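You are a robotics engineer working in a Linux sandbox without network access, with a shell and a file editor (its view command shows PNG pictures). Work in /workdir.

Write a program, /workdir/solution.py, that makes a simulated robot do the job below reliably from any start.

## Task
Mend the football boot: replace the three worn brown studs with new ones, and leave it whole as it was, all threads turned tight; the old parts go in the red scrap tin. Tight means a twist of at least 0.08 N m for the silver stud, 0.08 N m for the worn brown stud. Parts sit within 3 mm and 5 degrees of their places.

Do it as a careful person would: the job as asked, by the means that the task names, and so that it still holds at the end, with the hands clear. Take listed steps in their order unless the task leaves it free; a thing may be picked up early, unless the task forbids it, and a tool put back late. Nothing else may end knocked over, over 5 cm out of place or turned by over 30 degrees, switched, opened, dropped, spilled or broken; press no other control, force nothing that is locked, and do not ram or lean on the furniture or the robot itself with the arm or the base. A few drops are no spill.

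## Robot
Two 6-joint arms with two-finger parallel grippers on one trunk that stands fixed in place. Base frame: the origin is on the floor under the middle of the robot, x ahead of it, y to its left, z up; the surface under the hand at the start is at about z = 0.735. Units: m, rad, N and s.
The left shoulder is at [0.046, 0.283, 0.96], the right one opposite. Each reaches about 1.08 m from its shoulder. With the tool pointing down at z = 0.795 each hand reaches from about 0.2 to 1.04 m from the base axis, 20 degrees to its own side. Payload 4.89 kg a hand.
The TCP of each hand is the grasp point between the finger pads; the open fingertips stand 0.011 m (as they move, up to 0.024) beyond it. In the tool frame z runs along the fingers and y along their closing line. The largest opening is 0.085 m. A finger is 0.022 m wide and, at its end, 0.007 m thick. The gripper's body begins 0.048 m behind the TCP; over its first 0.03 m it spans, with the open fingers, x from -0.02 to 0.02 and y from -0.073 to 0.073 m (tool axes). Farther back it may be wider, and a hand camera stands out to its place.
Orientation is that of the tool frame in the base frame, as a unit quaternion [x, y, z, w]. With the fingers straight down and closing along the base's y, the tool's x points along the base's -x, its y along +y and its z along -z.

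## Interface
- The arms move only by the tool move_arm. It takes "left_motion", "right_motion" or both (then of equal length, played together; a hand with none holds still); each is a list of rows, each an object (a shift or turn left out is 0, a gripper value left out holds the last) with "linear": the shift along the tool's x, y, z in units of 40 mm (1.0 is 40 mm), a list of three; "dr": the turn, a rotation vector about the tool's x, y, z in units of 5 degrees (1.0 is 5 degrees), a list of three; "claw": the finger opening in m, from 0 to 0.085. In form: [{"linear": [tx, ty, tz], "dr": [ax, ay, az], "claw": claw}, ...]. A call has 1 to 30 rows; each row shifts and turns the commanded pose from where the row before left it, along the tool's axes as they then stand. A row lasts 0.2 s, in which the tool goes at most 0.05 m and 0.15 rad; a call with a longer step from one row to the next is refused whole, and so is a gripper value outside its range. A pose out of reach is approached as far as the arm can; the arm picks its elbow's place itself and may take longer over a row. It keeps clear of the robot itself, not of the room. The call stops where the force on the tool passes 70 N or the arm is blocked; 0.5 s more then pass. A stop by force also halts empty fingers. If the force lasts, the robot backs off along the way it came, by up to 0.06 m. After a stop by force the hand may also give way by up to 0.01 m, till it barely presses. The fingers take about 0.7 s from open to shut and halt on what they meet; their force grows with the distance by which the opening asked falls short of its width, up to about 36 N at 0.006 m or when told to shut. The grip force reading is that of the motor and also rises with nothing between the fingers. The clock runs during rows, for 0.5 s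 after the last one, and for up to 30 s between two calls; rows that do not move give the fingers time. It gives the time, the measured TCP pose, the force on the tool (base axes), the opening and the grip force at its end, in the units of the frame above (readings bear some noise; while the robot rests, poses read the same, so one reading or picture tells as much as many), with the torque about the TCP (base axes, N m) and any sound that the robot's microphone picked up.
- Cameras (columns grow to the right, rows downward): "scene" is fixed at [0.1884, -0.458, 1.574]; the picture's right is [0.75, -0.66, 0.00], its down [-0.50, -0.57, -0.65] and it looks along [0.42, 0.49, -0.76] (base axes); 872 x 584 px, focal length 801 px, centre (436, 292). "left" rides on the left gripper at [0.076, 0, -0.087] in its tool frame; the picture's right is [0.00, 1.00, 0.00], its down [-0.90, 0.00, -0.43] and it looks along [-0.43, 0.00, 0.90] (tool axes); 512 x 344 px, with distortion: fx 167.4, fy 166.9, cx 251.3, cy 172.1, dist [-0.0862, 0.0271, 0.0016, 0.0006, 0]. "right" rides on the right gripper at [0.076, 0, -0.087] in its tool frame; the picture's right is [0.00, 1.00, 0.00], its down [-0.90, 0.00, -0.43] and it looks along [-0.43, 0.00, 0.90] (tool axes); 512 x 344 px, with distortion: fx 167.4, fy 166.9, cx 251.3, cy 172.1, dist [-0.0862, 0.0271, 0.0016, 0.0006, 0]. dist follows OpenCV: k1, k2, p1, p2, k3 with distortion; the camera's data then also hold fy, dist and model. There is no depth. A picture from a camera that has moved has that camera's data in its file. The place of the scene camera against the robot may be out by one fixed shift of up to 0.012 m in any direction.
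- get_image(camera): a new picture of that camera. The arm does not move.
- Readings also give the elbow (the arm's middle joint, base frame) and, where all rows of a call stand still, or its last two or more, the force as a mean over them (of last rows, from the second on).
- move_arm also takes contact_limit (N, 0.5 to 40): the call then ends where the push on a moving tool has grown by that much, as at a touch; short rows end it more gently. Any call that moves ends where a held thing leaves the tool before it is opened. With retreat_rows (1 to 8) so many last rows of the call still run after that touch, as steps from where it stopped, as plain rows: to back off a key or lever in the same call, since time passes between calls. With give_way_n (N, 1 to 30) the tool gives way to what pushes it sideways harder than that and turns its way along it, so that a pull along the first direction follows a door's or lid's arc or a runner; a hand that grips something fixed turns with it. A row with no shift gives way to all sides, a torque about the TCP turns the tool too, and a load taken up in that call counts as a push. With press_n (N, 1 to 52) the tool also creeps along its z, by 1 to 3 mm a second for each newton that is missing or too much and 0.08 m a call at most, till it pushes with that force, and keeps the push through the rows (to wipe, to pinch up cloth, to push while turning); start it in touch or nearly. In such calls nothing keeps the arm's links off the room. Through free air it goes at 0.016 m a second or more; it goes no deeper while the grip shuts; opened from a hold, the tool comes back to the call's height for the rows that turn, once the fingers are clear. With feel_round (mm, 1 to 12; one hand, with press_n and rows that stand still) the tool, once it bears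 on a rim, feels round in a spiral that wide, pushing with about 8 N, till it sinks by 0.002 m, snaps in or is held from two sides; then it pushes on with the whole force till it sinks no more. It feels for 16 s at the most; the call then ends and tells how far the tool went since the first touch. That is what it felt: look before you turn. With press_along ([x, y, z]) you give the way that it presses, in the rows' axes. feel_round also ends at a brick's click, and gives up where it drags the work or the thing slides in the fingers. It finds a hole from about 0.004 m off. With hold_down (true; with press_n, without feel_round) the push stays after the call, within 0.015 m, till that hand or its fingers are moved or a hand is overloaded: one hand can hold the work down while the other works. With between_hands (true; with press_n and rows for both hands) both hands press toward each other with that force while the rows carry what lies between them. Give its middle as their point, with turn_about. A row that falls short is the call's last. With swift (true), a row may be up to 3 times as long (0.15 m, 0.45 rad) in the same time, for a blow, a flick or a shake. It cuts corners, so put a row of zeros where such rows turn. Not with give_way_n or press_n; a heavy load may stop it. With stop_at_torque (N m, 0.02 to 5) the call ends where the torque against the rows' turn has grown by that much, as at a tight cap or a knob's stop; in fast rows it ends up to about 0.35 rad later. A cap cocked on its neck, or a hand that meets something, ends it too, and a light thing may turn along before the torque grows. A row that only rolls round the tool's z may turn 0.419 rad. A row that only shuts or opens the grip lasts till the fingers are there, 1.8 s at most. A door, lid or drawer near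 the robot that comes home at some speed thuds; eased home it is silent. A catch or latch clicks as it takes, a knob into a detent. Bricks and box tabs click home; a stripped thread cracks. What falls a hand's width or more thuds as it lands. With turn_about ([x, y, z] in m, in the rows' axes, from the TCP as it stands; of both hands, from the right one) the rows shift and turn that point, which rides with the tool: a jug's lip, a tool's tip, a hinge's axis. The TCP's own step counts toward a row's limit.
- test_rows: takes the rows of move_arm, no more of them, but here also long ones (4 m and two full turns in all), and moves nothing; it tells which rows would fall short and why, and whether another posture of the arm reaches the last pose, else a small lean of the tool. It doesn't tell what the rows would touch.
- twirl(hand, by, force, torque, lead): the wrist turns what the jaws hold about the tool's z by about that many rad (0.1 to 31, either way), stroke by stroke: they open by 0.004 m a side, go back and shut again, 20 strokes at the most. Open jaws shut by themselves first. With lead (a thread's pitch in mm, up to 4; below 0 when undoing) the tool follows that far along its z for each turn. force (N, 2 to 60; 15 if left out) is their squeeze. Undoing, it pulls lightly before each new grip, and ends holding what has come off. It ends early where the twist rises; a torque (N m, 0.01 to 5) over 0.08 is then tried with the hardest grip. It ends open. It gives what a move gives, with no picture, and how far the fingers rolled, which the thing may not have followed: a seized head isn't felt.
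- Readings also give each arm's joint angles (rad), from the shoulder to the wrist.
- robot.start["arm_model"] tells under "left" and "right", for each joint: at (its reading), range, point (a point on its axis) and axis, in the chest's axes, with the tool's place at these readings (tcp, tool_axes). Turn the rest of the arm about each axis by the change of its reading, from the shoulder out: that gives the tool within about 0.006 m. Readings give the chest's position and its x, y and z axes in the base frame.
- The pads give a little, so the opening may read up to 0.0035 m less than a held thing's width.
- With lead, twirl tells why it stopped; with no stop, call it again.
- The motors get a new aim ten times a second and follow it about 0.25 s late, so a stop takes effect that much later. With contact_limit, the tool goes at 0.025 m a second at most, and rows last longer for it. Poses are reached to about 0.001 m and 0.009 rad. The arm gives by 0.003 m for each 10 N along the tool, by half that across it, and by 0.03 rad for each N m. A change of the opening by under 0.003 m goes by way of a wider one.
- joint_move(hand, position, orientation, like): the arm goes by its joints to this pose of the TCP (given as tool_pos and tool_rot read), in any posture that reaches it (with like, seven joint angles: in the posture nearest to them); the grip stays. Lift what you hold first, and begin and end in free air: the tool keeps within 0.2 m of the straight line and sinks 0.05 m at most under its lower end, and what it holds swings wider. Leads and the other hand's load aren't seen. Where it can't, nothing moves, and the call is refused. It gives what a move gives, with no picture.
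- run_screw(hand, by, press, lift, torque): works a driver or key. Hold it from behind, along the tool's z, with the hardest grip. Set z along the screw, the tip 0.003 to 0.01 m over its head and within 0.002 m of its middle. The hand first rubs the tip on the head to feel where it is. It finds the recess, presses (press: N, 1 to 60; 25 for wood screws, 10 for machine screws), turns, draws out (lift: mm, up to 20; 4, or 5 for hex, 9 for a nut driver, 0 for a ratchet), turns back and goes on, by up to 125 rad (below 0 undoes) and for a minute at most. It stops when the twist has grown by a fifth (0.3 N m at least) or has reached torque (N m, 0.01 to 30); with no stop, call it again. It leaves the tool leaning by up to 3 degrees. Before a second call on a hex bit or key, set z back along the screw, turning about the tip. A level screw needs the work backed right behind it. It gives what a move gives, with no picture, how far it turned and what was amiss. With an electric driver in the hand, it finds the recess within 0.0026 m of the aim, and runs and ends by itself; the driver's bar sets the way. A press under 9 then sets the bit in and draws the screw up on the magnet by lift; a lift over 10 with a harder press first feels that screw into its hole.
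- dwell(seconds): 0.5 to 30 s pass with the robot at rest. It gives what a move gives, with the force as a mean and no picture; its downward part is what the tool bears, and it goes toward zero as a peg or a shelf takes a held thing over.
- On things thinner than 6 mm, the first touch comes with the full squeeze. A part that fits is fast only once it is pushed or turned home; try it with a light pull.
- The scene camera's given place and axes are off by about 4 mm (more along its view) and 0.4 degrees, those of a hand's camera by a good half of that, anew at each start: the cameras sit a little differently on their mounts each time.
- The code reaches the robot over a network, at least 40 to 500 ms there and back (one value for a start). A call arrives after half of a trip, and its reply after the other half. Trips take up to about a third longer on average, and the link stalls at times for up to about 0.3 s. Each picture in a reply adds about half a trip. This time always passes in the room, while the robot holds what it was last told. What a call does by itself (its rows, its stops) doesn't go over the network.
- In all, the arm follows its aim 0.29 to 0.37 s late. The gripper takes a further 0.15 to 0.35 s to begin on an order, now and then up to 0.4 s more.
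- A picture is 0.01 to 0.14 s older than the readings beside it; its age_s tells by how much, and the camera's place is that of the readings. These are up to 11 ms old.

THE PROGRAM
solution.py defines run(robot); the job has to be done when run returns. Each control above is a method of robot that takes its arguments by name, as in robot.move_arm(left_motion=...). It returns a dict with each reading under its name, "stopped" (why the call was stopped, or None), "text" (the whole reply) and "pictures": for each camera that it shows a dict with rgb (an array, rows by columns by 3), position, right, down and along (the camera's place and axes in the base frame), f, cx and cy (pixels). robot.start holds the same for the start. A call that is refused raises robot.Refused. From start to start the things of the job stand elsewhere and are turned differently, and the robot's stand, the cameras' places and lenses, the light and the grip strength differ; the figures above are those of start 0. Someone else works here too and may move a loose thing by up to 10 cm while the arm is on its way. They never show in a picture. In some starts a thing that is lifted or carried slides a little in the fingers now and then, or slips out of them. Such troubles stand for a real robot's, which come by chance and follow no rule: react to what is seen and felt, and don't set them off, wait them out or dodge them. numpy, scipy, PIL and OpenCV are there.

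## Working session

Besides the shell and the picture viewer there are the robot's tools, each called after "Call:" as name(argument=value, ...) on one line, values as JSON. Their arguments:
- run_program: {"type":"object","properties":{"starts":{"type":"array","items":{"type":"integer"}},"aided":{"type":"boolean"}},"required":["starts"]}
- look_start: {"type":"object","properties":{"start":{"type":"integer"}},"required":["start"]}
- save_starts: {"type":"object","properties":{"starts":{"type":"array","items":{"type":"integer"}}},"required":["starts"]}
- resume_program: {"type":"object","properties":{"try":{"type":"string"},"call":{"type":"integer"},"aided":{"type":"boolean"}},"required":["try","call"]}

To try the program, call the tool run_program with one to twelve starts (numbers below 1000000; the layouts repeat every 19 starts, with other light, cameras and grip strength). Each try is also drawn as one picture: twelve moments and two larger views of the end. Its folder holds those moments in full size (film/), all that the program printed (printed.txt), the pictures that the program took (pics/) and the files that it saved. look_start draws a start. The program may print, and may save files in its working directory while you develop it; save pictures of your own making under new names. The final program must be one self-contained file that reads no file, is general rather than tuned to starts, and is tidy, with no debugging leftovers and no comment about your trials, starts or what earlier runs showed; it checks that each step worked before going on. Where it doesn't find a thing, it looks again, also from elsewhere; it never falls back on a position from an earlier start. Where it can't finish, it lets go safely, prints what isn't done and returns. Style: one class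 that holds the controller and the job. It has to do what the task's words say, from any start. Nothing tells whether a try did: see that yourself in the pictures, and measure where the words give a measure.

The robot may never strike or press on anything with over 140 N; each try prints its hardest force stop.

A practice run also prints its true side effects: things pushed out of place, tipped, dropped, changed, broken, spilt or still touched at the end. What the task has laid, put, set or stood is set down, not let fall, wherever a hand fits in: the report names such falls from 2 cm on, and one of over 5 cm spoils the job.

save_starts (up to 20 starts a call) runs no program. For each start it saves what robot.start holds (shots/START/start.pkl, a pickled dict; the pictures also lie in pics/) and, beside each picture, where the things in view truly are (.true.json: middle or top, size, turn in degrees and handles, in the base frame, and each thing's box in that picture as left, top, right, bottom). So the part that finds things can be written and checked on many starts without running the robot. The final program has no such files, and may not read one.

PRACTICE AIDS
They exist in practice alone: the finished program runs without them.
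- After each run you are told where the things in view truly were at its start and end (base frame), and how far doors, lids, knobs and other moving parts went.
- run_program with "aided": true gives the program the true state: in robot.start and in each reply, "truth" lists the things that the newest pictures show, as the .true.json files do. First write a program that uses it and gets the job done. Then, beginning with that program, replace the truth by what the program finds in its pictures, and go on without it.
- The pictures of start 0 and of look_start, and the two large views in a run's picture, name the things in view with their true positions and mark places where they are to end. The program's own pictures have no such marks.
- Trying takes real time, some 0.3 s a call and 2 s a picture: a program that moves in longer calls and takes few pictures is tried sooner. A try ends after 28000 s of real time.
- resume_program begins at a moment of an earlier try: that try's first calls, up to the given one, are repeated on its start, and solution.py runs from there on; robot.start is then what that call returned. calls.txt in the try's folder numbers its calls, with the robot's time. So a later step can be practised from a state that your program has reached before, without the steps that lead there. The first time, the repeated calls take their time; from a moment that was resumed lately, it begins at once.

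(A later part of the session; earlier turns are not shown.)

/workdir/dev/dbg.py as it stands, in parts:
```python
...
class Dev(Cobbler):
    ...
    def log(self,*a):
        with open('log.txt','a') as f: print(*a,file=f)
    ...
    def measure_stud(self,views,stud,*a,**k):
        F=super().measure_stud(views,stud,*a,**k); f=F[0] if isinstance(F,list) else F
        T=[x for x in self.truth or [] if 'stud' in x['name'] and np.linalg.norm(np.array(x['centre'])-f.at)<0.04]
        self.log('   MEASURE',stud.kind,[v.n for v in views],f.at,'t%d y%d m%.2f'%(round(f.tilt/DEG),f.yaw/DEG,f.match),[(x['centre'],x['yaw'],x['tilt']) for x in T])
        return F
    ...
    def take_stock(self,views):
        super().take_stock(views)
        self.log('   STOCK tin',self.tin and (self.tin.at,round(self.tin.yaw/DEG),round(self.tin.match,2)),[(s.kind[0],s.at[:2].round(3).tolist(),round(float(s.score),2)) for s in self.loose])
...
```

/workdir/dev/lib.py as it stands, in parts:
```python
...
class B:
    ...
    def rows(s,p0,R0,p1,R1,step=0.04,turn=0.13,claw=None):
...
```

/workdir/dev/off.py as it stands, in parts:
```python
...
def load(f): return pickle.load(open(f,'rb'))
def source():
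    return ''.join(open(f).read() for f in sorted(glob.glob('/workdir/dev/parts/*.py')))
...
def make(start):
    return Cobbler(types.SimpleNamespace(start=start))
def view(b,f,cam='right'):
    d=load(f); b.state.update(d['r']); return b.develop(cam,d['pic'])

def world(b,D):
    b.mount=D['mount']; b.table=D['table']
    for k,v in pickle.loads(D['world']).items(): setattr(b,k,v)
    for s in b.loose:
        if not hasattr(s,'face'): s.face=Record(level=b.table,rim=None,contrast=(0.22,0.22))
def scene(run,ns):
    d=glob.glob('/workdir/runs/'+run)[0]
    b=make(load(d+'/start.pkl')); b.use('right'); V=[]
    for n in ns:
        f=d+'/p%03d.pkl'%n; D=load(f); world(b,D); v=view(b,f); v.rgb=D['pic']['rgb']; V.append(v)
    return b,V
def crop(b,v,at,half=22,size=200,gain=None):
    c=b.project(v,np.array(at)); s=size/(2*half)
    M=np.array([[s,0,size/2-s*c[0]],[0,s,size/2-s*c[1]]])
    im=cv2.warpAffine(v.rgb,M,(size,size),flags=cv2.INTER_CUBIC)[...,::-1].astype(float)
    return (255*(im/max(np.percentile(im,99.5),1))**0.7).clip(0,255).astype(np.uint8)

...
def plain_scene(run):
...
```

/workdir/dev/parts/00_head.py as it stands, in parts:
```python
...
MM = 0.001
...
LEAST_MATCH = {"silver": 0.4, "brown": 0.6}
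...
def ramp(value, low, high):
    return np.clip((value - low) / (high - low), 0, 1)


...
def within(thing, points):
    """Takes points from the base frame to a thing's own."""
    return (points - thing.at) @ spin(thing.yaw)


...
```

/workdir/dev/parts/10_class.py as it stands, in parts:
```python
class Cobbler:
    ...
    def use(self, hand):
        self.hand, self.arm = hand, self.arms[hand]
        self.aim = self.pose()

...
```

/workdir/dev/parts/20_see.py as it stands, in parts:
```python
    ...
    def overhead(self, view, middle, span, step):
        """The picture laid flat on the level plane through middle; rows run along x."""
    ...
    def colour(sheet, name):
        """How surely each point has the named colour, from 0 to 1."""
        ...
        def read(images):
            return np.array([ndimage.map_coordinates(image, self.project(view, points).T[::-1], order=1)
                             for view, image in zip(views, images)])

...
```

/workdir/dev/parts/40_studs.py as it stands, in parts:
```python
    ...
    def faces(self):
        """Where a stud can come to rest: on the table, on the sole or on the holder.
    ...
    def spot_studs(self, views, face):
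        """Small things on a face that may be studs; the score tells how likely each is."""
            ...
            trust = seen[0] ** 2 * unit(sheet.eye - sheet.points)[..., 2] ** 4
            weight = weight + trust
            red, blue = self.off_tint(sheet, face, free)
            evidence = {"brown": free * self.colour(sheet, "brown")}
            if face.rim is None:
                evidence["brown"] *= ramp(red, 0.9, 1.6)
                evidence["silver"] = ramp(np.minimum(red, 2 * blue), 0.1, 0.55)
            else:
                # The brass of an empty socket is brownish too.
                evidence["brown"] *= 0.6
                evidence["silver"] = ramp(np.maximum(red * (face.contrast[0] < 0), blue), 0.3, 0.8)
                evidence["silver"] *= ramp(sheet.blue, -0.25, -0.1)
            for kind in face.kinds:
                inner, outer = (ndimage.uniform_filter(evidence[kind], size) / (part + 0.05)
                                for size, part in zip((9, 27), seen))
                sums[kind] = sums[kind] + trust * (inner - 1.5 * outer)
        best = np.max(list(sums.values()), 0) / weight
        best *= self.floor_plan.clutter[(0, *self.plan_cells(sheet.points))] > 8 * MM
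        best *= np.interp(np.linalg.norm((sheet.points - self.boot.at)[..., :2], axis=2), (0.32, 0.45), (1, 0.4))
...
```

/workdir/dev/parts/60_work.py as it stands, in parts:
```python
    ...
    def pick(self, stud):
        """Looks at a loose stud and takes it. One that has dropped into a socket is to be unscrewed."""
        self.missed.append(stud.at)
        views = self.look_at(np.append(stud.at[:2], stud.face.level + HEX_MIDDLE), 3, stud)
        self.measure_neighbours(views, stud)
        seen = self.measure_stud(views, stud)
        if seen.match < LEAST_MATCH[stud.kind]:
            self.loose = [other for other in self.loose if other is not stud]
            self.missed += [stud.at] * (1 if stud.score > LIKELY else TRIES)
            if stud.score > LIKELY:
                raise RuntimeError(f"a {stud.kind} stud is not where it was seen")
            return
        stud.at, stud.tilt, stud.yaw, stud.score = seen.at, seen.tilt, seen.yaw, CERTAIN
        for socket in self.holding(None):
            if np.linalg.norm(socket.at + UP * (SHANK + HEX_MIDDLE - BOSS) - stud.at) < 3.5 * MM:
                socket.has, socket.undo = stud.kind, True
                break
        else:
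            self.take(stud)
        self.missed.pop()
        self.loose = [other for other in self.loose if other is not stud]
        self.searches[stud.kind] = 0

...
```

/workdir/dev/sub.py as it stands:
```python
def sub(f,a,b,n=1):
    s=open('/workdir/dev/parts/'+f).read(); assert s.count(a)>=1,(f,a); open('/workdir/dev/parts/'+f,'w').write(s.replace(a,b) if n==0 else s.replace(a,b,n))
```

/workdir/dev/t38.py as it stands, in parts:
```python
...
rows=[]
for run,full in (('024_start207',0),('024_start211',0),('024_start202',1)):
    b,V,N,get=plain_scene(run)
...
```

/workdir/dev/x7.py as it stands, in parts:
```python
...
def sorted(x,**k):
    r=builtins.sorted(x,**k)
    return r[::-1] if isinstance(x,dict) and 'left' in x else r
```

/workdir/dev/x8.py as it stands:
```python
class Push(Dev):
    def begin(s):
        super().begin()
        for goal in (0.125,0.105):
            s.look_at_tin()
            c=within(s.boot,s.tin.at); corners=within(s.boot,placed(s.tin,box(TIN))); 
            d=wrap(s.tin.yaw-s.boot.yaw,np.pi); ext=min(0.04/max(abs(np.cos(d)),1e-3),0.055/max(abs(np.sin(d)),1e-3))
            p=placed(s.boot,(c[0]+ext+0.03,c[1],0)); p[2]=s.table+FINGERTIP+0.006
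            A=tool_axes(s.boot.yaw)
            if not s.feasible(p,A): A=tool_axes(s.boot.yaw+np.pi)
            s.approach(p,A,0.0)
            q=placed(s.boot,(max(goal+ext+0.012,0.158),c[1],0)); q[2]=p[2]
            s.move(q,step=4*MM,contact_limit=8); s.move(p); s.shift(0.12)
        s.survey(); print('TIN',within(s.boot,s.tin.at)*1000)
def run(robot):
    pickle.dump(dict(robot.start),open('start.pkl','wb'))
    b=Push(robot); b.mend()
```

Call:
run_program(starts=[202,203,209,204], aided=true)

```text
start 202: the program ran to its end; ended at 2746 s after 1285 calls; force stops 0; side effects: none; picture: runs/025_start202/film.png
truly, at the start (base frame, m): silver stud middle [0.721, -0.085, 0.746], turned 131.0 degrees; silver stud middle [0.849, 0.048, 0.853], turned -90.0 degrees; silver stud middle [0.799, -0.074, 0.853], turned -90.0 degrees; silver stud middle [0.908, -0.066, 0.746], turned 132.0 degrees; silver stud middle [0.758, 0.164, 0.746], turned 85.0 degrees; silver stud middle [0.856, -0.13, 0.853], turned -90.0 degrees; worn brown stud middle [0.807, 0.048, 0.849], turned -90.0 degrees; worn brown stud middle [0.857, -0.074, 0.849], turned -90.0 degrees; worn brown stud middle [0.806, -0.13, 0.849], turned -90.0 degrees; scrap tin top [0.845, -0.209, 0.739], turned 71.0 degrees
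truly, at the end (base frame, m): silver stud middle [0.721, -0.085, 0.746], turned 131.0 degrees; silver stud middle [0.849, 0.048, 0.853], turned -90.0 degrees; silver stud middle [0.799, -0.074, 0.853], turned -90.0 degrees; silver stud middle [0.908, -0.066, 0.746], turned 132.0 degrees; silver stud middle [0.758, 0.164, 0.746], turned 85.0 degrees; silver stud middle [0.856, -0.13, 0.853], turned -90.0 degrees; worn brown stud middle [0.852, -0.179, 0.746], turned 8.0 degrees; worn brown stud middle [0.528, 0.097, 0.743], turned -90.0 degrees; worn brown stud middle [0.839, -0.194, 0.746], turned 2.0 degrees; scrap tin top [0.845, -0.204, 0.739], turned 71.0 degrees; stud holder middle [0.758, 0.124, 0.745], turned -53.0 degrees; red lace middle [0.82, 0.312, 0.745]; red lace tip middle [0.815, 0.322, 0.738], turned -91.0 degrees
Looking again, since there is no room to set a stud down.
Looking again, since the hand did not get where it was sent.
Looking again, since there is no room to set a stud down.
Looking again, since there is no room to set a stud down.
Looking again, since there is no room to set a stud down.
Looking again, since there is no room to set a stud down.
Looking again, since there is no room to set a stud down.
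Looking again, since there is no room to set a stud down.
Looking again, since there is no room to set a stud down.
Looking again, since there is no room to set a stud down.
Looking again, since there is no room to set a stud down.
Looking again, since there is no room to set a stud down.
Looking again, since there is no room to set a stud down.
Looking again, since the stud slipped out of the fingers.
Looking again, since the hand did not get where it was sent.
Looking again, since the hand did not get where it was sent.
Looking again, since the hand did not get where it was sent.
Looking again, since the hand did not get where it was sent.
Looking again, since the hand did not get where it was sent.
Looking again, since the hand did not get where it was sent.
Looking again, since the hand did not get where it was sent.
Not done: only 3 of the 6 sockets are known to hold a tight silver stud.
Not done: only 2 of the 3 worn studs were set down in the tin.

start 203: the program ran to its end; ended at 1562 s after 764 calls; force stops 0; side effects: none; picture: runs/025_start203/film.png
truly, at the start (base frame, m): silver stud middle [0.64, 0.219, 0.746], turned -112.0 degrees; silver stud middle [0.749, 0.048, 0.853], turned -90.0 degrees; silver stud middle [0.699, -0.074, 0.853], turned -90.0 degrees; silver stud middle [0.67, 0.094, 0.743], turned 156.0 degrees; silver stud middle [0.839, -0.14, 0.746], turned -7.0 degrees; silver stud middle [0.756, -0.13, 0.853], turned -90.0 degrees; worn brown stud middle [0.707, 0.048, 0.849], turned -90.0 degrees; worn brown stud middle [0.757, -0.074, 0.849], turned -90.0 degrees; worn brown stud middle [0.706, -0.13, 0.849], turned -90.0 degrees; scrap tin top [0.619, -0.124, 0.739], turned 134.0 degrees; stud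 holder middle [0.728, 0.142, 0.745], turned -90.0 degrees; red lace middle [0.72, 0.312, 0.745]; red lace tip middle [0.715, 0.322, 0.738], turned -91.0 degrees; red scrap tin middle [0.619, -0.124, 0.749], turned 134.0 degrees
truly, at the end (base frame, m): silver stud middle [0.706, -0.13, 0.853], turned -76.0 degrees; silver stud middle [0.699, -0.074, 0.853], turned -90.0 degrees; silver stud middle [0.757, -0.074, 0.853], turned -57.0 degrees; silver stud middle [0.756, -0.13, 0.853], turned -90.0 degrees; worn brown stud middle [0.614, -0.127, 0.747], turned -30.0 degrees; worn brown stud middle [0.638, -0.105, 0.747], turned 30.0 degrees; worn brown stud middle [0.597, -0.142, 0.747], turned 45.0 degrees; scrap tin top [0.619, -0.124, 0.739], turned 134.0 degrees; red scrap tin middle [0.619, -0.124, 0.749], turned 134.0 degrees; leaflet middle [1.024, -0.131, 0.868], turned -89.0 degrees; stud holder middle [0.728, 0.142, 0.745], turned -90.0 degrees

start 209: the program ran to its end; ended at 1459 s after 747 calls; force stops 0; side effects: none; picture: runs/025_start209/film.png
truly, at the start (base frame, m): silver stud middle [0.519, 0.054, 0.746], turned -129.0 degrees; silver stud middle [0.599, 0.048, 0.853], turned -90.0 degrees; silver stud middle [0.549, -0.074, 0.853], turned -90.0 degrees; silver stud middle [0.599, 0.106, 0.746], turned -164.0 degrees; silver stud middle [0.669, -0.163, 0.746], turned -68.0 degrees; silver stud middle [0.606, -0.13, 0.853], turned -90.0 degrees; worn brown stud middle [0.557, 0.048, 0.849], turned -90.0 degrees; worn brown stud middle [0.607, -0.074, 0.849], turned -90.0 degrees; worn brown stud middle [0.556, -0.13, 0.849], turned -90.0 degrees; scrap tin top [0.578, -0.263, 0.739], turned -90.0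 degrees; stud holder middle [0.578, 0.142, 0.745], turned -90.0 degrees; red scrap tin middle [0.578, -0.263, 0.749], turned -90.0 degrees; red lace middle [0.57, 0.312, 0.745]; red lace tip middle [0.565, 0.322, 0.738], turned -91.0 degrees; leaflet middle [0.841, -0.08, 0.868], turned -100.0 degrees
truly, at the end (base frame, m): silver stud middle [0.607, -0.074, 0.853], turned 163.0 degrees; silver stud middle [0.599, 0.048, 0.853], turned -90.0 degrees; silver stud middle [0.549, -0.074, 0.853], turned -90.0 degrees; silver stud middle [0.557, 0.048, 0.853], turned -174.0 degrees; silver stud middle [0.556, -0.13, 0.853], turned 53.0 degrees; silver stud middle [0.606, -0.13, 0.853], turned -90.0 degrees; worn brown stud middle [0.585, -0.262, 0.747], turned 105.0 degrees; worn brown stud middle [0.544, -0.259, 0.747], turned 0.0 degrees; worn brown stud middle [0.566, -0.274, 0.747], turned 92.0 degrees; scrap tin top [0.578, -0.263, 0.739], turned -90.0 degrees; red scrap tin middle [0.578, -0.263, 0.749], turned -90.0 degrees; leaflet middle [0.841, -0.08, 0.868], turned -100.0 degrees; stud holder middle [0.578, 0.142, 0.745], turned -90.0 degrees

start 204: the program ran to its end; ended at 1760 s after 824 calls; force stops 0; side effects: none; picture: runs/025_start204/film.png
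truly, at the start (base frame, m): silver stud middle [0.642, -0.117, 0.746], turned 126.0 degrees; silver stud middle [0.749, 0.048, 0.853], turned -90.0 degrees; silver stud middle [0.699, -0.074, 0.853], turned -90.0 degrees; silver stud middle [0.794, 0.095, 0.746], turned 28.0 degrees; silver stud middle [0.611, -0.062, 0.746], turned 31.0 degrees; silver stud middle [0.756, -0.13, 0.853], turned -90.0 degrees; worn brown stud middle [0.707, 0.048, 0.849], turned -90.0 degrees; worn brown stud middle [0.757, -0.074, 0.849], turned -90.0 degrees; worn brown stud middle [0.706, -0.13, 0.849], turned -90.0 degrees; scrap tin top [0.726, -0.216, 0.739], turned 52.0 degrees; stud holder middle [0.728, 0.142, 0.745], turned -90.0 degrees; red lace middle [0.719, 0.313, 0.745]; red scrap tin middle [0.726, -0.216, 0.749], turned 52.0 degrees; red lace tip middle [0.715, 0.322, 0.738], turned -91.0 degrees
truly, at the end (base frame, m): silver stud middle [0.706, -0.13, 0.853], turned 58.0 degrees; silver stud middle [0.749, 0.048, 0.853], turned -90.0 degrees; silver stud middle [0.699, -0.074, 0.853], turned -90.0 degrees; silver stud middle [0.707, 0.048, 0.853], turned -50.0 degrees; silver stud middle [0.757, -0.074, 0.853], turned -176.0 degrees; silver stud middle [0.756, -0.13, 0.853], turned -90.0 degrees; worn brown stud middle [0.73, -0.226, 0.746], turned 57.0 degrees; worn brown stud middle [0.698, -0.216, 0.746], turned 57.0 degrees; worn brown stud middle [0.72, -0.206, 0.746], turned 36.0 degrees; scrap tin top [0.727, -0.216, 0.739], turned 52.0 degrees; red scrap tin middle [0.727, -0.216, 0.749], turned 52.0 degrees; leaflet middle [0.968, -0.085, 0.868], turned -86.0 degrees; stud holder middle [0.728, 0.142, 0.745], turned -90.0 degrees
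Looking again, since the fingers did not close on a stud.
Looking again, since a silver stud is not where it was seen.
```

```bash
cd /workdir/runs/025_start202; grep -n "travel" log.txt | awk '{print}' | grep -v "e \[ *-\?[0-9]\.[0-9]* \+-\?[0-9]\.[0-9]* \+-\?[0-9]\.[0-9]* *\]" | cut -c1-260 | head -30; echo; tail -30 log.txt | cut -c1-260
```

```text
123:261 travel<approach<take_hold<unscrew 2 [ 0.8588 -0.0731  0.9102] e [ 2.1  0.1 17.4] lean 7.7 q -2.16 gap 0.027 F [-0.3, -0.1, 0.1] Mz 0.01 [6]  
522:1115 travel<views_from<circle_boot<survey 11 [ 0.8285 -0.0185  0.9277] e [  0.7 -39.3  -1.7] lean 2.9 q -0.28 gap 0.0002 F [0.0, -0.5, -0.3] Mz 0.01  row 10 (left hand): the held thing left the tool;  
607:1266 travel<approach<take_hold<tighten 2 [ 0.8559 -0.1277  0.9113] e [ 0.3  1.5 18.5] lean 14.1 q -0.07 gap 0.0268 F [0.1, 0.2, -0.5] Mz -0.02 [6]  
626:1304 travel<approach<take_hold<tighten 2 [ 0.8549 -0.1288  0.911 ] e [-0.7  0.4 18.2] lean 14.0 q -0.06 gap 0.0268 F [-0.7, 0.2, -0.2] Mz -0.05 [6]  
645:1343 travel<approach<take_hold<tighten 2 [ 0.8556 -0.1286  0.9114] e [ 0.   0.6 18.6] lean 14.0 q -0.07 gap 0.0268 F [-0.2, 0.2, -0.1] Mz 0.02 [6]  
664:1382 travel<approach<take_hold<tighten 2 [ 0.8542 -0.1279  0.9124] e [-1.4  1.3 19.6] lean 13.8 q -0.06 gap 0.0267 F [-0.3, 0.0, -0.7] Mz 0.0 [6]  
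683:1420 travel<approach<take_hold<tighten 2 [ 0.8535 -0.1293  0.9124] e [-2.1 -0.1 19.6] lean 13.8 q -0.07 gap 0.0268 F [-0.3, -0.2, 0.2] Mz 0.0 [6]  
702:1459 travel<approach<take_hold<tighten 2 [ 0.8543 -0.1276  0.9114] e [-1.3  1.6 18.6] lean 13.7 q -0.07 gap 0.0266 F [-0.3, -0.6, 0.2] Mz 0.01 [6]  
721:1498 travel<approach<take_hold<tighten 2 [ 0.8553 -0.1298  0.9126] e [-0.3 -0.6 19.8] lean 14.3 q -0.06 gap 0.027 F [0.8, 0.3, 0.2] Mz 0.01 [6]  
740:1536 travel<approach<take_hold<tighten 2 [ 0.853  -0.1274  0.9051] e [-2.6  1.8 12.3] lean 13.0 q -0.06 gap 0.0271 F [0.0, 0.2, 0.1] Mz 0.02 [6]  

2689 travel<views_from<look_at<pick 3 [0.5405 0.1131 0.9169] e [-2.  -0.7  1.8] lean 64.7 q 0.43 gap 0.0276 F [-0.2, -0.1, 0.1] Mz 0.02   
2693 travel<views_from<look_at<pick 13 [0.6011 0.1006 0.9158] e [-2.1 -0.6  0.7] lean 20.0 q 0.35 gap 0.0 F [-0.2, 0.7, 0.0] Mz 0.01   
2699 travel<views_from<look_at<pick 9 [0.6015 0.1008 0.7913] e [-1.7 -0.4  2. ] lean 20.0 q 0.35 gap 0.0 F [-0.1, 0.1, -0.6] Mz 0.02 [6]  
   PIC 263
2703 travel<views_from<look_at<pick 16 [0.4896 0.0397 0.7894] e [-2.4  0.4  0.1] lean 34.8 q -1.90 gap 0.0 F [-0.8, -0.6, 0.1] Mz 0.0   
   PIC 264
2706 travel<views_from<look_at<pick 6 [0.5181 0.0229 0.7901] e [-1.3  1.2  0.8] lean 0.1 q -2.13 gap 0.0 F [0.3, 0.3, -0.8] Mz 0.0   
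   PIC 265
   MEASURE silver [263, 264, 265] [0.5301 0.1012 0.7431] t90 y45 m0.81 [([0.531, 0.104, 0.743], 45.0, 90)]
   GRASP to t0 after 65 room 36.0 0.0 0.0
2709 travel<approach<enter<take 3 [0.5171 0.0208 0.9162] e [-2.3 -0.9  1.1] lean 0.0 q -2.12 gap 0.0 F [-0.1, -0.4, 0.2] Mz 0.02   
2710 travel<approach<enter<take 4 [0.5346 0.1089 0.9162] e [-3.1  0.2  1.1] lean 24.7 q -2.21 gap 0.027 F [-0.7, -0.4, 0.0] Mz 0.02   
2716 travel<approach<enter<take 9 [0.536  0.1086 0.791 ] e [-1.7 -0.1 -0.3] lean 24.8 q -2.21 gap 0.027 F [0.1, -0.5, 0.3] Mz -0.01 [6]  
2717 trim<lower<approach<enter 1 [0.5375 0.109  0.7909] e [-1.8  0.1 -0.4] lean 24.8 q -2.21 gap 0.027 F [-0.3, -0.6, -0.5] Mz -0.03   
2719 lower<approach<enter<take 5 [0.5376 0.109  0.7769] e [-1.7  0.1  0.1] lean 24.8 q -2.21 gap 0.027 F [0.5, -0.6, -0.6] Mz 0.01 [2.5]  Tw[0.531, 0.104, 0.743] y45 t90 f0.731
2721 lower<approach<enter<take 6 [0.538  0.1091 0.7626] e [-1.3  0.2  1.4] lean 24.8 q -2.21 gap 0.027 F [0.3, 0.1, -0.3] Mz 0.01 [2.5]  Tw[0.531, 0.104, 0.743] y45 t90 f0.731
2723 trim<take<pick<fetch 1 [0.5378 0.1088 0.761 ] e [-1.2  0.3  1. ] lean 24.8 q -2.21 gap 0.027 F [0.1, -0.3, -0.1] Mz -0.01 [2.5] row 1 (left hand): the force on the tool changed b Tw[0.531, 0.104, 0.743] y45 t90 f0.731
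2724 grip<take<pick<fetch 1 [0.5378 0.109  0.7614] e [-1.4  0.3  0.7] lean 24.8 q -2.21 gap 0.0155 F [0.0, -0.2, 2.6] Mz -0.01   Tw[0.532, 0.103, 0.743] y46 t90 f0.731
2726 lift<take<pick<fetch 5 [0.5373 0.1097 0.7854] e [-1.9  1.  -0.3] lean 24.8 q -2.21 gap 0.0155 F [0.5, 0.4, -0.5] Mz 0.01   Tw[0.531, 0.103, 0.767] y46 t90 f0.755
2730 travel<approach<enter<set_down 13 [0.5252 0.0826 0.7734] e [-2.5 -0.3  0.2] lean 64.9 q -0.48 gap 0.0155 F [0.1, -0.4, -0.8] Mz 0.0   Tw[0.525, 0.101, 0.764] y-91 t90 f0.753
2731 trim<lower<approach<enter 1 [0.5273 0.0837 0.7732] e [-3.   0.5 -0. ] lean 64.8 q -0.48 gap 0.0155 F [0.3, -0.2, 0.4] Mz 0.01   Tw[0.528, 0.102, 0.764] y-91 t90 f0.753
2732 trim<lower<approach<enter 1 [0.5273 0.0836 0.7733] e [-3.3  0.9 -0.1] lean 64.8 q -0.48 gap 0.0155 F [0.4, 0.3, -0.9] Mz -0.02   Tw[0.528, 0.102, 0.764] y-91 t90 f0.753
2733 trim<lower<approach<enter 1 [0.5286 0.0827 0.7731] e [-2.3  0.5 -0.3] lean 64.8 q -0.48 gap 0.0155 F [0.0, -0.6, 0.1] Mz 0.0   Tw[0.529, 0.101, 0.764] y-91 t90 f0.753
2735 lower<approach<enter<set_down 5 [0.5284 0.0828 0.7577] e [-2.5  0.6 -0.9] lean 64.8 q -0.48 gap 0.0155 F [0.4, 0.2, -0.5] Mz 0.03 [2.5]  Tw[0.528, 0.101, 0.749] y-91 t90 f0.737
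2736 lower<approach<enter<set_down 5 [0.5283 0.083  0.7551] e [-2.6  0.8 11. ] lean 64.9 q -0.48 gap 0.0155 F [0.2, 0.3, 1.3] Mz 0.0 [2.5] row 3 (left hand): the force on the tool changed b Tw[0.528, 0.101, 0.746] y-91 t90 f0.735
2739 grip<release<put_aside 1 [0.5284 0.0829 0.7552] e [-2.5  0.7  0.1] lean 64.8 q -0.48 gap 0.0279 F [-0.5, -0.1, -0.9] Mz -0.01   Tw[0.528, 0.097, 0.743] y-90 t90 f0.735
2741 lift<release<put_aside 5 [0.5292 0.0822 0.7797] e [-1.7  0.  -0.4] lean 64.8 q -0.48 gap 0.0279 F [0.4, 0.4, 0.2] Mz 0.01   
2742 grip<back_off<withdraw 1 [0.5292 0.0823 0.7795] e [-1.7  0.1 -0.6] lean 64.8 q -0.48 gap 0.0279 F [-0.4, 0.3, 0.0] Mz 0.01   
2744 lift<back_off<withdraw 5 [0.5289 0.0823 0.8047] e [-2.   0.1 -0.4] lean 64.8 q -0.48 gap 0.0279 F [0.0, 0.2, -0.4] Mz 0.02 [10]  
2745 withdraw 5 [0.5291 0.0823 0.9865] e [-1.8  0.1  1.4] lean 64.7 q -0.48 gap 0.0279 F [-0.2, 0.2, 0.9] Mz 0.01   
```

```bash
cd /workdir/runs/025_start202; grep -n "STOCK\|MEASURE" log.txt | sed -n '14,34p' | cut -c1-330; cd ../../dev; cat > t42.py <<'E'
from off import *
d='/workdir/runs/025_start202'
b=make(load(d+'/start.pkl')); b.use('left'); rows=[]
for ns in ((263,264,265),):
    V=[]
    for n in ns:
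        f=d+'/p%03d.pkl'%n; D=load(f); world(b,D); v=view(b,f,'left'); v.rgb=D['pic']['rgb']; V.append(v)
    rows.append(np.hstack([crop(b,v,(0.531,0.104,0.743),45,300) for v in V]))
    print(b.table_tint)
    for v in V:
        s=b.overhead(v,np.array((0.531,0.104,0.745)),0.003,0.001); print(s.red.mean(),s.blue.mean(),s.light.mean())
cv2.imwrite('m.png',np.vstack(rows))
E
python3 t42.py
```

```text
533:   STOCK tin (array([ 0.8446, -0.203 ,  0.7351]), 252, np.float64(0.43)) [('s', [0.721, -0.084], 0.44), ('s', [0.757, 0.167], 0.42), ('b', [0.766, -0.265], 0.15), ('s', [0.907, -0.064], 0.4), ('b', [0.804, 0.051], 0.12), ('s', [0.83, -0.061], 0.27)]
548:   MEASURE silver [116, 117, 118] [ 0.8313 -0.0618  0.8524] t90 y195 m0.68 [([0.799, -0.074, 0.853], -90.0, 0), ([0.829, -0.063, 0.852], -6.0, 0)]
619:   STOCK tin (array([ 0.8447, -0.2031,  0.7351]), 252, np.float64(0.42)) [('s', [0.627, 0.026], 1.0), ('s', [0.721, -0.084], 0.4), ('s', [0.757, 0.167], 0.41), ('b', [0.766, -0.265], 0.16), ('s', [0.907, -0.064], 0.39), ('b', [0.804, 0.053], 0.12), ('b', [0.806, -0.13], 0.13)]
638:   STOCK tin (array([ 0.845 , -0.2036,  0.7351]), 251, np.float64(0.42)) [('s', [0.627, 0.026], 1.0), ('s', [0.72, -0.082], 0.38), ('s', [0.757, 0.167], 0.43), ('b', [0.766, -0.265], 0.15), ('s', [0.907, -0.066], 0.38), ('b', [0.806, -0.13], 0.13)]
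657:   STOCK tin (array([ 0.8447, -0.204 ,  0.7351]), 252, np.float64(0.43)) [('s', [0.627, 0.026], 1.0), ('s', [0.72, -0.082], 0.4), ('s', [0.757, 0.167], 0.42), ('b', [0.766, -0.265], 0.15), ('s', [0.907, -0.064], 0.37), ('b', [0.804, 0.053], 0.13)]
676:   STOCK tin (array([ 0.8447, -0.2031,  0.7351]), 252, np.float64(0.43)) [('s', [0.627, 0.026], 1.0), ('s', [0.721, -0.084], 0.42), ('s', [0.757, 0.167], 0.42), ('b', [0.766, -0.265], 0.15), ('s', [0.907, -0.064], 0.4), ('b', [0.804, 0.053], 0.12), ('b', [0.806, -0.13], 0.14)]
695:   STOCK tin (array([ 0.8447, -0.2031,  0.7351]), 252, np.float64(0.42)) [('s', [0.627, 0.026], 1.0), ('s', [0.721, -0.084], 0.39), ('s', [0.757, 0.167], 0.43), ('b', [0.766, -0.265], 0.16), ('s', [0.907, -0.064], 0.38), ('b', [0.804, 0.051], 0.12), ('b', [0.806, -0.13], 0.13)]
714:   STOCK tin (array([ 0.8447, -0.204 ,  0.7351]), 252, np.float64(0.42)) [('s', [0.627, 0.026], 1.0), ('s', [0.72, -0.082], 0.41), ('s', [0.757, 0.167], 0.41), ('b', [0.766, -0.265], 0.16), ('s', [0.907, -0.064], 0.41), ('b', [0.804, 0.051], 0.13), ('b', [0.806, -0.13], 0.13)]
733:   STOCK tin (array([ 0.8445, -0.203 ,  0.7351]), 252, np.float64(0.42)) [('s', [0.627, 0.026], 1.0), ('s', [0.72, -0.084], 0.41), ('s', [0.757, 0.167], 0.41), ('b', [0.766, -0.265], 0.15), ('s', [0.907, -0.064], 0.39), ('b', [0.804, -0.13], 0.13)]
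782:   STOCK tin (array([ 0.8449, -0.2032,  0.7351]), 253, np.float64(0.26)) [('s', [0.627, 0.026], 1.0), ('s', [0.721, -0.084], 0.46), ('s', [0.757, 0.167], 0.48), ('s', [0.907, -0.064], 0.5), ('s', [0.981, -0.315], 0.14)]
808:   STOCK tin (array([ 0.847 , -0.2054,  0.7351]), 248, np.float64(0.68)) [('s', [0.627, 0.026], 1.0), ('s', [0.721, -0.082], 0.35), ('s', [0.757, 0.167], 0.42), ('b', [0.763, -0.262], 0.15), ('s', [0.907, -0.064], 0.39), ('s', [1.015, 0.045], 0.31), ('b', [0.804, 0.053], 0.13), ('b', [0.806, -0.13], 0.13)]
815:   MEASURE brown [185, 186, 187] [ 0.7662 -0.2682  0.7431] t90 y7 m0.56 []
824:   MEASURE brown [188, 189, 190] [ 0.7803 -0.1026  0.8524] t90 y232 m0.14 [([0.799, -0.074, 0.853], -90.0, 0)]
837:   MEASURE brown [191, 192, 193] [0.7902 0.0702 0.8536] t0 y37 m0.01 []
860:   STOCK tin (array([ 0.8452, -0.2032,  0.7351]), 251, np.float64(0.33)) [('s', [0.627, 0.026], 1.0), ('s', [0.45, -0.174], 0.12), ('s', [0.721, -0.082], 0.41), ('s', [0.757, 0.167], 0.43), ('b', [0.766, -0.265], 0.14), ('s', [0.907, -0.064], 0.43), ('s', [1.069, 0.248], 0.15), ('b', [0.804, 0.053], 0.12), ('b', [0.806, -0.1
887:   STOCK tin (array([ 0.845 , -0.2037,  0.7351]), 251, np.float64(0.2)) [('s', [0.627, 0.026], 1.0), ('s', [0.721, -0.084], 0.39), ('s', [0.757, 0.167], 0.42), ('s', [0.907, -0.064], 0.41), ('s', [0.966, 0.384], 0.15), ('b', [0.806, -0.13], 0.13), ('b', [0.806, 0.051], 0.12)]
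894:   MEASURE silver [218, 219, 220] [0.6266 0.0256 0.7437] t41 y180 m0.79 [([0.625, 0.024, 0.743], 24.0, 0)]
920:   MEASURE silver [221, 222, 223] [0.5285 0.0986 0.7437] t41 y127 m0.80 [([0.525, 0.099, 0.742], 44.0, 40)]
948:   MEASURE silver [224, 225, 226] [0.5274 0.0974 0.7431] t90 y45 m0.79 [([0.528, 0.1, 0.743], 40.0, 90)]
976:   MEASURE silver [227, 228, 229] [0.5282 0.1104 0.7431] t90 y270 m0.79 [([0.527, 0.106, 0.743], 90.0, 90)]
1004:   MEASURE silver [230, 231, 232] [0.5306 0.1013 0.7431] t90 y45 m0.82 [([0.531, 0.104, 0.743], 46.0, 90)]
{'scene': array([-0.15, -0.27], dtype=float32), 'right': array([-0.15, -0.27], dtype=float32), 'left': array([-0.15, -0.28], dtype=float32)}
0.4327471 -0.16899242 3.4073164
0.42984974 -0.12737057 3.8970795
0.44890255 -0.10582781 4.370745
```

View /workdir/dev/m.png

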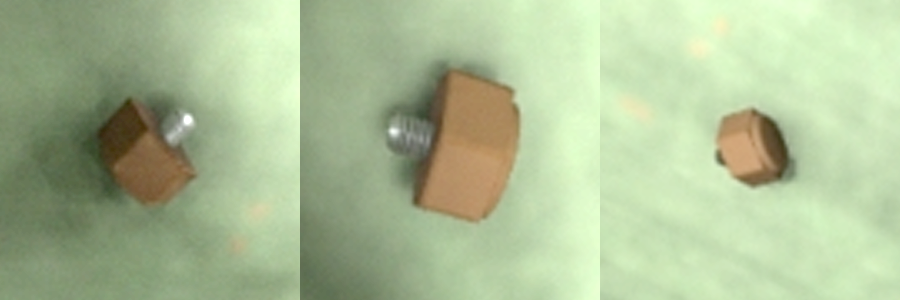

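```bash
cd /workdir/dev; cat > t43.py <<'E'
from off import *
import re
out=[]
for d in sorted(glob.glob('/workdir/runs/02[0-9]_start*')):
    try: L=open(d+'/log.txt').read().splitlines(); b=make(load(d+'/start.pkl'))
    except Exception: continue
    hand='left' if '025_' in d else 'right'; b.use(hand); seen=[]
    for l in L:
        m=re.match(r'\s+MEASURE (\w+) \[([\d, ]+)\] \[([^\]]+)\] t(\d+) y(-?\d+) m(-?[\d.]+)',l)
        if not m: continue
        ns=eval('['+m[2]+']'); at=np.array(m[3].split(),float); V=[]
        if float(m[6])<0.35: continue
        for n in ns:
            f=d+'/p%03d.pkl'%n; D=load(f); world(b,D); V.append(view(b,f,hand))
        T=[x for x in D['r'].get('truth') or [] if 'stud' in x['name'] and 'holder' not in x['name'] and np.linalg.norm(np.array(x['centre'])-at)<0.012]
        S=[b.overhead(v,at,4*MM,MM) for v in V]
        fr=[b.colour(s,'brown').mean() for s in S]
        out.append((T[0]['name'][0] if T else '-',m[1][0],round(float(np.mean(fr)),2),np.round(fr,2).tolist(),d[-12:],ns[0],float(m[6]),round(at[2],3),round(float(np.mean([s.red.mean() for s in S])),2),round(float(np.mean([s.blue.mean() for s in S])),2),round(float(np.mean([s.light.mean() for s in S])),2)))
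for k in 'ws-':
    R=sorted([o for o in out if o[0]==k],key=lambda o:o[2]); print(k,len(R))
    for o in (R[:10] if k=='w' else R[-10:]): print('  ',o)
print([o for o in out if o[7]>0.76])
E
time python3 t43.py
```

```text
w 35
   ('w', 'b', 0.56, [0.5199999809265137, 0.5299999713897705, 0.6200000047683716], '021_start129', 28, 0.59, np.float64(0.744), 0.33, -0.02, 3.91)
   ('w', 'b', 0.58, [0.6100000143051147, 0.5699999928474426, 0.5600000023841858], '021_start119', 21, 0.9, np.float64(0.743), 0.34, -0.02, 3.75)
   ('w', 'b', 0.65, [0.7300000190734863, 0.6200000047683716, 0.6200000047683716], '021_start119', 40, 0.93, np.float64(0.744), 0.36, -0.14, 3.62)
   ('w', 'b', 0.67, [0.699999988079071, 0.6899999976158142, 0.6200000047683716], '021_start119', 87, 0.93, np.float64(0.744), 0.37, -0.14, 3.62)
   ('w', 'b', 0.8, [0.7900000214576721, 0.8799999952316284, 0.7400000095367432], '021_start108', 67, 0.98, np.float64(0.744), 0.39, -0.17, 3.75)
   ('w', 'b', 0.8, [0.7200000286102295, 0.8899999856948853, 0.7900000214576721], '021_start108', 105, 0.95, np.float64(0.744), 0.39, -0.14, 3.81)
   ('w', 'b', 0.85, [0.5400000214576721, 1.0, 1.0], '021_start135', 18, 0.88, np.float64(0.744), 0.47, -0.19, 3.55)
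   ('w', 's', 0.85, [0.6600000262260437, 0.8999999761581421, 0.9900000095367432], '025_start202', 251, 0.81, np.float64(0.743), 0.43, -0.16, 3.7)
   ('w', 'b', 0.87, [0.6299999952316284, 0.9800000190734863, 1.0], '021_start108', 21, 0.86, np.float64(0.743), 0.48, -0.19, 3.59)
   ('w', 's', 0.88, [0.7099999785423279, 0.949999988079071, 1.0], '025_start202', 236, 0.81, np.float64(0.743), 0.44, -0.17, 3.7)
s 182
   ('s', 's', 0.1, [0.20999999344348907, 0.09000000357627869, 0.0], '/020_start99', 91, 0.76, np.float64(0.744), 0.1, 0.01, 4.41)
   ('s', 's', 0.13, [0.0, 0.28999999165534973, 0.10000000149011612], '020_start107', 37, 0.83, np.float64(0.744), 0.12, 0.03, 4.71)
   ('s', 's', 0.16, [0.25, 0.23999999463558197, 0.0], '021_start111', 99, 0.81, np.float64(0.744), 0.14, 0.03, 4.54)
   ('s', 's', 0.19, [0.0, 0.3199999928474426, 0.27000001072883606], '020_start111', 32, 0.81, np.float64(0.744), 0.14, 0.01, 4.41)
   ('s', 's', 0.19, [0.0, 0.0, 0.5799999833106995], '/020_start96', 24, 0.78, np.float64(0.744), 0.11, 0.01, 4.41)
   ('s', 's', 0.19, [0.0, 0.4300000071525574, 0.12999999523162842], '021_start126', 66, 0.81, np.float64(0.744), 0.15, 0.06, 4.62)
   ('s', 's', 0.19, [0.0, 0.0, 0.5600000023841858], '/021_start99', 62, 0.66, np.float64(0.744), 0.1, -0.0, 4.4)
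   ('s', 's', 0.22, [0.0, 0.20999999344348907, 0.4399999976158142], '020_start111', 46, 0.78, np.float64(0.744), 0.2, 0.04, 4.23)
   ('s', 's', 0.24, [0.0, 0.09000000357627869, 0.6200000047683716], '021_start142', 66, 0.73, np.float64(0.744), 0.13, -0.0, 4.57)
   ('s', 's', 0.25, [0.0, 0.7599999904632568, 0.0], '021_start151', 65, 0.81, np.float64(0.744), 0.15, 0.01, 4.57)
- 19
   ('-', 'b', 0.46, [0.5600000023841858, 0.1899999976158142, 0.6299999952316284], '021_start126', 76, 0.36, np.float64(0.743), 0.23, -0.04, 4.34)
   ('-', 'b', 0.51, [0.5199999809265137, 0.3700000047683716, 0.6499999761581421], '021_start151', 32, 0.37, np.float64(0.743), 0.24, -0.04, 4.37)
   ('-', 'b', 0.54, [0.6399999856948853, 0.4000000059604645, 0.5799999833106995], '021_start108', 40, 0.37, np.float64(0.743), 0.23, -0.07, 4.27)
   ('-', 'b', 0.54, [0.46000000834465027, 0.47999998927116394, 0.6800000071525574], '021_start111', 62, 0.44, np.float64(0.743), 0.26, -0.05, 4.28)
   ('-', 'b', 0.56, [0.5199999809265137, 0.47999998927116394, 0.6899999976158142], '021_start111', 55, 0.45, np.float64(0.743), 0.27, -0.06, 4.2)
   ('-', 'b', 0.57, [0.7200000286102295, 0.28999999165534973, 0.699999988079071], '021_start111', 48, 0.47, np.float64(0.743), 0.25, -0.07, 4.18)
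   ('-', 'b', 0.59, [0.7699999809265137, 0.33000001311302185, 0.6600000262260437], '021_start111', 41, 0.46, np.float64(0.743), 0.26, -0.07, 4.09)
   ('-', 'b', 0.59, [0.3400000035762787, 0.5699999928474426, 0.8600000143051147], '025_start202', 185, 0.56, np.float64(0.743), 0.28, -0.04, 4.54)
   ('-', 'b', 0.68, [0.7200000286102295, 0.6700000166893005, 0.6600000262260437], '/020_start99', 63, 0.72, np.float64(0.743), 0.31, -0.06, 4.58)
   ('-', 'b', 0.97, [1.0, 1.0, 0.9200000166893005], '/023_start13', 47, 0.46, np.float64(0.742), 0.32, -0.23, 4.17)
[('-', 's', 0.0, [0.0, 0.0, 0.0], '021_start108', 86, 0.42, np.float64(0.853), 0.17, -0.48, 4.27), ('w', 'b', 1.0, [1.0, 1.0, 1.0], '021_start111', 22, 0.72, np.float64(0.854), 0.47, -0.21, 3.57), ('s', 's', 0.0, [0.0, 0.0, 0.0], '021_start142', 81, 0.54, np.float64(0.854), 0.15, -0.23, 4.66), ('s', 's', 0.01, [0.0, 0.0, 0.029999999329447746], '021_start142', 100, 0.56, np.float64(0.854), 0.14, -0.24, 4.57), ('s', 's', 0.0, [0.0, 0.0, 0.0], '021_start142', 119, 0.54, np.float64(0.854), 0.15, -0.19, 4.65), ('s', 's', 0.01, [0.0, 0.0, 0.019999999552965164], '021_start142', 138, 0.53, np.float64(0.854), 0.14, -0.25, 4.54), ('s', 's', 0.0, [0.0, 0.0, 0.0], '021_start142', 157, 0.52, np.float64(0.854), 0.15, -0.2, 4.68), ('s', 's', 0.0, [0.0, 0.0, 0.009999999776482582], '021_start142', 176, 0.55, np.float64(0.854), 0.14, -0.23, 4.51), ('s', 's', 0.0, [0.0, 0.0, 0.0], '021_start142', 195, 0.48, np.float64(0.854), 0.15, -0.23, 4.65), ('s', 's', 0.01, [0.0, 0.0, 0.019999999552965164], '021_start142', 214, 0.56, np.float64(0.854), 0.13, -0.23, 4.58), ('s', 's', 0.0, [0.0, 0.0, 0.0], '021_start142', 233, 0.53, np.float64(0.854), 0.15, -0.24, 4.65), ('s', 's', 0.01, [0.0, 0.0, 0.019999999552965164], '021_start142', 252, 0.53, np.float64(0.854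), 0.14, -0.23, 4.56), ('s', 's', 0.0, [0.0, 0.0, 0.0], '021_start142', 271, 0.54, np.float64(0.854), 0.15, -0.21, 4.7), ('s', 's', 0.0, [0.0, 0.0, 0.009999999776482582], '021_start142', 290, 0.56, np.float64(0.854), 0.14, -0.24, 4.56), ('s', 's', 0.0, [0.0, 0.0, 0.0], '021_start142', 309, 0.55, np.float64(0.854), 0.15, -0.24, 4.65), ('s', 's', 0.01, [0.0, 0.0, 0.019999999552965164], '021_start142', 328, 0.54, np.float64(0.854), 0.14, -0.27, 4.54), ('s', 's', 0.0, [0.0, 0.0, 0.0], '021_start142', 347, 0.5, np.float64(0.854), 0.15, -0.22, 4.67), ('s', 's', 0.01, [0.0, 0.0, 0.029999999329447746], '021_start142', 366, 0.56, np.float64(0.854), 0.14, -0.23, 4.58), ('s', 's', 0.0, [0.0, 0.0, 0.0], '021_start142', 385, 0.53, np.float64(0.854), 0.15, -0.21, 4.67), ('s', 's', 0.01, [0.0, 0.0, 0.019999999552965164], '021_start142', 404, 0.51, np.float64(0.854), 0.14, -0.24, 4.57), ('s', 's', 0.0, [0.0, 0.0, 0.0], '021_start142', 423, 0.51, np.float64(0.854), 0.15, -0.21, 4.7), ('s', 's', 0.01, [0.0, 0.0, 0.019999999552965164], '021_start142', 442, 0.56, np.float64(0.854), 0.14, -0.24, 4.51), ('s', 's', 0.0, [0.0, 0.0, 0.0], '021_start142', 461, 0.53, np.float64(0.854), 0.16, -0.23, 4.68), ('s', 's', 0.01, [0.0, 0.0, 0.019999999552965164], '021_start142', 480, 0.55, np.float64(0.854), 0.13, -0.26, 4.58), ('s', 's', 0.0, [0.0, 0.0, 0.0], '021_start142', 499, 0.54, np.float64(0.854), 0.16, -0.22, 4.67), ('w', 's', 1.0, [1.0, 1.0, 1.0], '025_start202', 116, 0.68, np.float64(0.852), 0.46, -0.2, 3.64)]
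real	0m20.403s
user	0m16.559s
sys	0m3.152s
```

```bash
cd /workdir/dev; python3 - <<'E'
from sub import sub
sub('60_work.py','''        seen = self.measure_stud(views, stud)
        if seen.match < LEAST_MATCH[stud.kind]:
''','''        seen = self.measure_stud(views, stud)
        brown = np.mean([self.colour(self.overhead(view, seen.at, 4 * MM, MM), "brown") for view in views])
        kind = "brown" if brown > 0.42 else "silver"
        if kind != stud.kind and seen.match > LEAST_MATCH["silver"]:
            stud.kind = kind
            seen = self.measure_stud(views, stud)
        if seen.match < LEAST_MATCH[stud.kind]:
''')
E
cat > t44.py <<'E'
from off import *
def show(b,V):
    L=b.spot_studs(V,b.faces()[1]); return [(s.kind[0],round(float(s.score),2),(within(b.boot,s.at)[:2]*1000).round().astype(int).tolist()) for s in L]
for run in ('020_start100','020_start95','020_start96','020_start102','021_start111','021_start126'):
    b,V=scene(run,range(1,6)); world(b,load('../runs/%s/p006.pkl'%run)); b.take_stock(V)
    b.sockets=[]; b.loose=[]; print(run,show(b,V[1:]))
d='/workdir/runs/025_start202'
b=make(load(d+'/start.pkl')); b.use('left'); V=[]
for n in (110,111,112,113):
    f=d+'/p%03d.pkl'%n; D=load(f); world(b,D); V.append(view(b,f,'left')); V[-1].rgb=D['pic']['rgb']; print(D['tag'])
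b.take_stock(V); print(show(b,V))
cv2.imwrite('m.png',np.hstack([crop(b,v,(0.829,-0.063,0.852),45,300) for v in V]))
E
python3 t44.py
```

```text
020_start100 [('s', 0.34, [23, -30]), ('b', 0.24, [80, -22]), ('s', 0.32, [-97, -22]), ('s', 0.38, [-99, 23]), ('s', 0.4, [79, 29]), ('b', 0.26, [25, 29])]
020_start95 [('s', 0.36, [21, -30]), ('b', 0.25, [81, -21]), ('b', 0.3, [-98, -21]), ('s', 0.38, [-99, 21]), ('b', 0.25, [26, 29]), ('s', 0.46, [80, 30])]
020_start96 [('s', 0.38, [23, -30]), ('b', 0.25, [80, -22]), ('b', 0.29, [-99, -21]), ('s', 0.42, [-99, 21]), ('s', 0.48, [79, 29]), ('b', 0.26, [25, 29])]
020_start102 [('s', 0.37, [21, -30]), ('b', 0.25, [81, -21]), ('b', 0.3, [-97, -21]), ('s', 0.38, [-99, 21]), ('b', 0.26, [25, 29]), ('s', 0.44, [79, 30])]
021_start111 [('s', 0.36, [23, -30]), ('b', 0.26, [80, -21]), ('b', 0.3, [-97, -21]), ('s', 0.39, [-98, 23]), ('s', 0.37, [79, 29]), ('b', 0.24, [27, 29])]
021_start126 [('s', 0.37, [21, -30]), ('b', 0.26, [81, -21]), ('b', 0.29, [-99, -21]), ('s', 0.45, [-99, 21]), ('s', 0.49, [79, 29]), ('b', 0.27, [25, 29])]
views_from<circle_boot<survey
views_from<circle_boot<survey
views_from<circle_boot<survey
views_from<circle_boot<survey
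[]
```

View /workdir/dev/m.png

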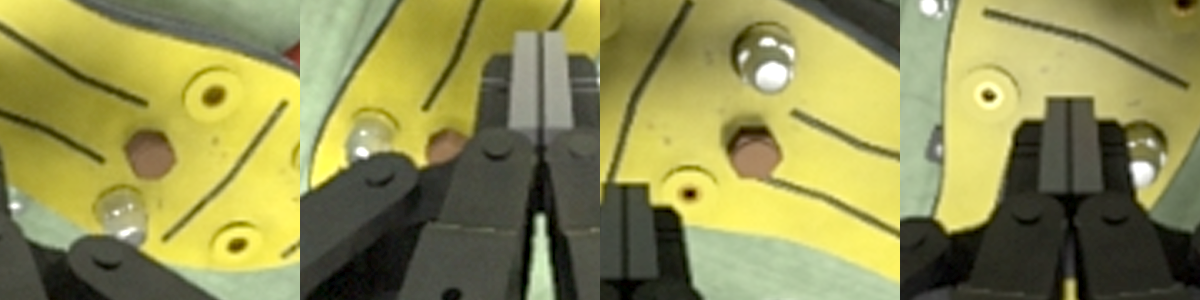

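```bash
cd /workdir/dev; cat > t45.py <<'E'
from off import *
import off
src=source(); old='''evidence["brown"] *= 0.6'''
assert old in src
variants={'raw':'pass','open6':'evidence["brown"] = ndimage.grey_opening(evidence["brown"], 6)','open7':'evidence["brown"] = ndimage.grey_opening(evidence["brown"], 7)','blue':'evidence["brown"] *= ramp(sheet.blue, -0.45, -0.3)'}
cases=[]
for run in ('020_start100','020_start95','021_start111'):
    b,V=scene(run,range(1,6)); world(b,load('../runs/%s/p006.pkl'%run)); b.take_stock(V); b.sockets=[]; b.loose=[]; cases.append((run,b,V[1:]))
d='/workdir/runs/025_start202'
b=make(load(d+'/start.pkl')); b.use('left'); V=[]
for n in (110,111,112,113):
    f=d+'/p%03d.pkl'%n; D=load(f); world(b,D); V.append(view(b,f,'left'))
b.take_stock(V); b.loose=[]; cases.append(('202L',b,V))
for run,ns in (('024_start207',[476,478,480,482]),('024_start211',[458,460,462,464])):
    b,V,N,get=plain_scene(run)
    for s in b.sockets: s.has='silver' if s.has=='silver' else None
    b.loose=[]; cases.append((run,b,[get(n) for n in ns]))
for k,v in variants.items():
    H={}; exec(src.replace(old,v),H); print(k)
    for run,b,V in cases:
        L=H['Cobbler'].spot_studs(b,V,b.faces()[1]); print('  ',run,[(s.kind[0],round(float(s.score),2)) for s in L if s.kind=='brown' or run=='202L'])
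E
python3 t45.py
```

```text
raw
   020_start100 [('b', 0.39), ('b', 0.49), ('b', 0.44)]
   020_start95 [('b', 0.42), ('b', 0.5), ('b', 0.42)]
   021_start111 [('b', 0.43), ('b', 0.49), ('b', 0.4)]
   202L [('b', 0.2), ('b', 0.2), ('b', 0.38)]
   024_start207 [('b', 0.27)]
   024_start211 [('b', 0.25), ('b', 0.2)]
open6
   020_start100 [('b', 0.48), ('b', 0.53), ('b', 0.49)]
   020_start95 [('b', 0.48), ('b', 0.51), ('b', 0.44)]
   021_start111 [('b', 0.5), ('b', 0.52), ('b', 0.41)]
   202L [('b', 0.41)]
   024_start207 [('b', 0.14)]
   024_start211 [('b', 0.13)]
open7
   020_start100 [('b', 0.39), ('b', 0.51), ('b', 0.5)]
   020_start95 [('b', 0.41), ('b', 0.49), ('b', 0.44)]
   021_start111 [('b', 0.5), ('b', 0.5), ('b', 0.42)]
   202L [('b', 0.42)]
   024_start207 []
   024_start211 []
blue
   020_start100 [('b', 0.46), ('b', 0.49), ('b', 0.43)]
   020_start95 [('b', 0.45), ('b', 0.5), ('b', 0.43)]
   021_start111 [('b', 0.5), ('b', 0.51), ('b', 0.42)]
   202L [('b', 0.47)]
   024_start207 []
   024_start211 []
```

```bash
cd /workdir/dev; python3 - <<'E'
from sub import sub
sub('40_studs.py','''                # The brass of an empty socket is brownish too.
                evidence["brown"] *= 0.6
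''','''                # The brass of an empty socket is yellower than a worn stud.
                evidence["brown"] *= ramp(sheet.blue, -0.45, -0.3)
''')
E
./mk.sh dbg.py x8.py
```

```text
(no output)
```

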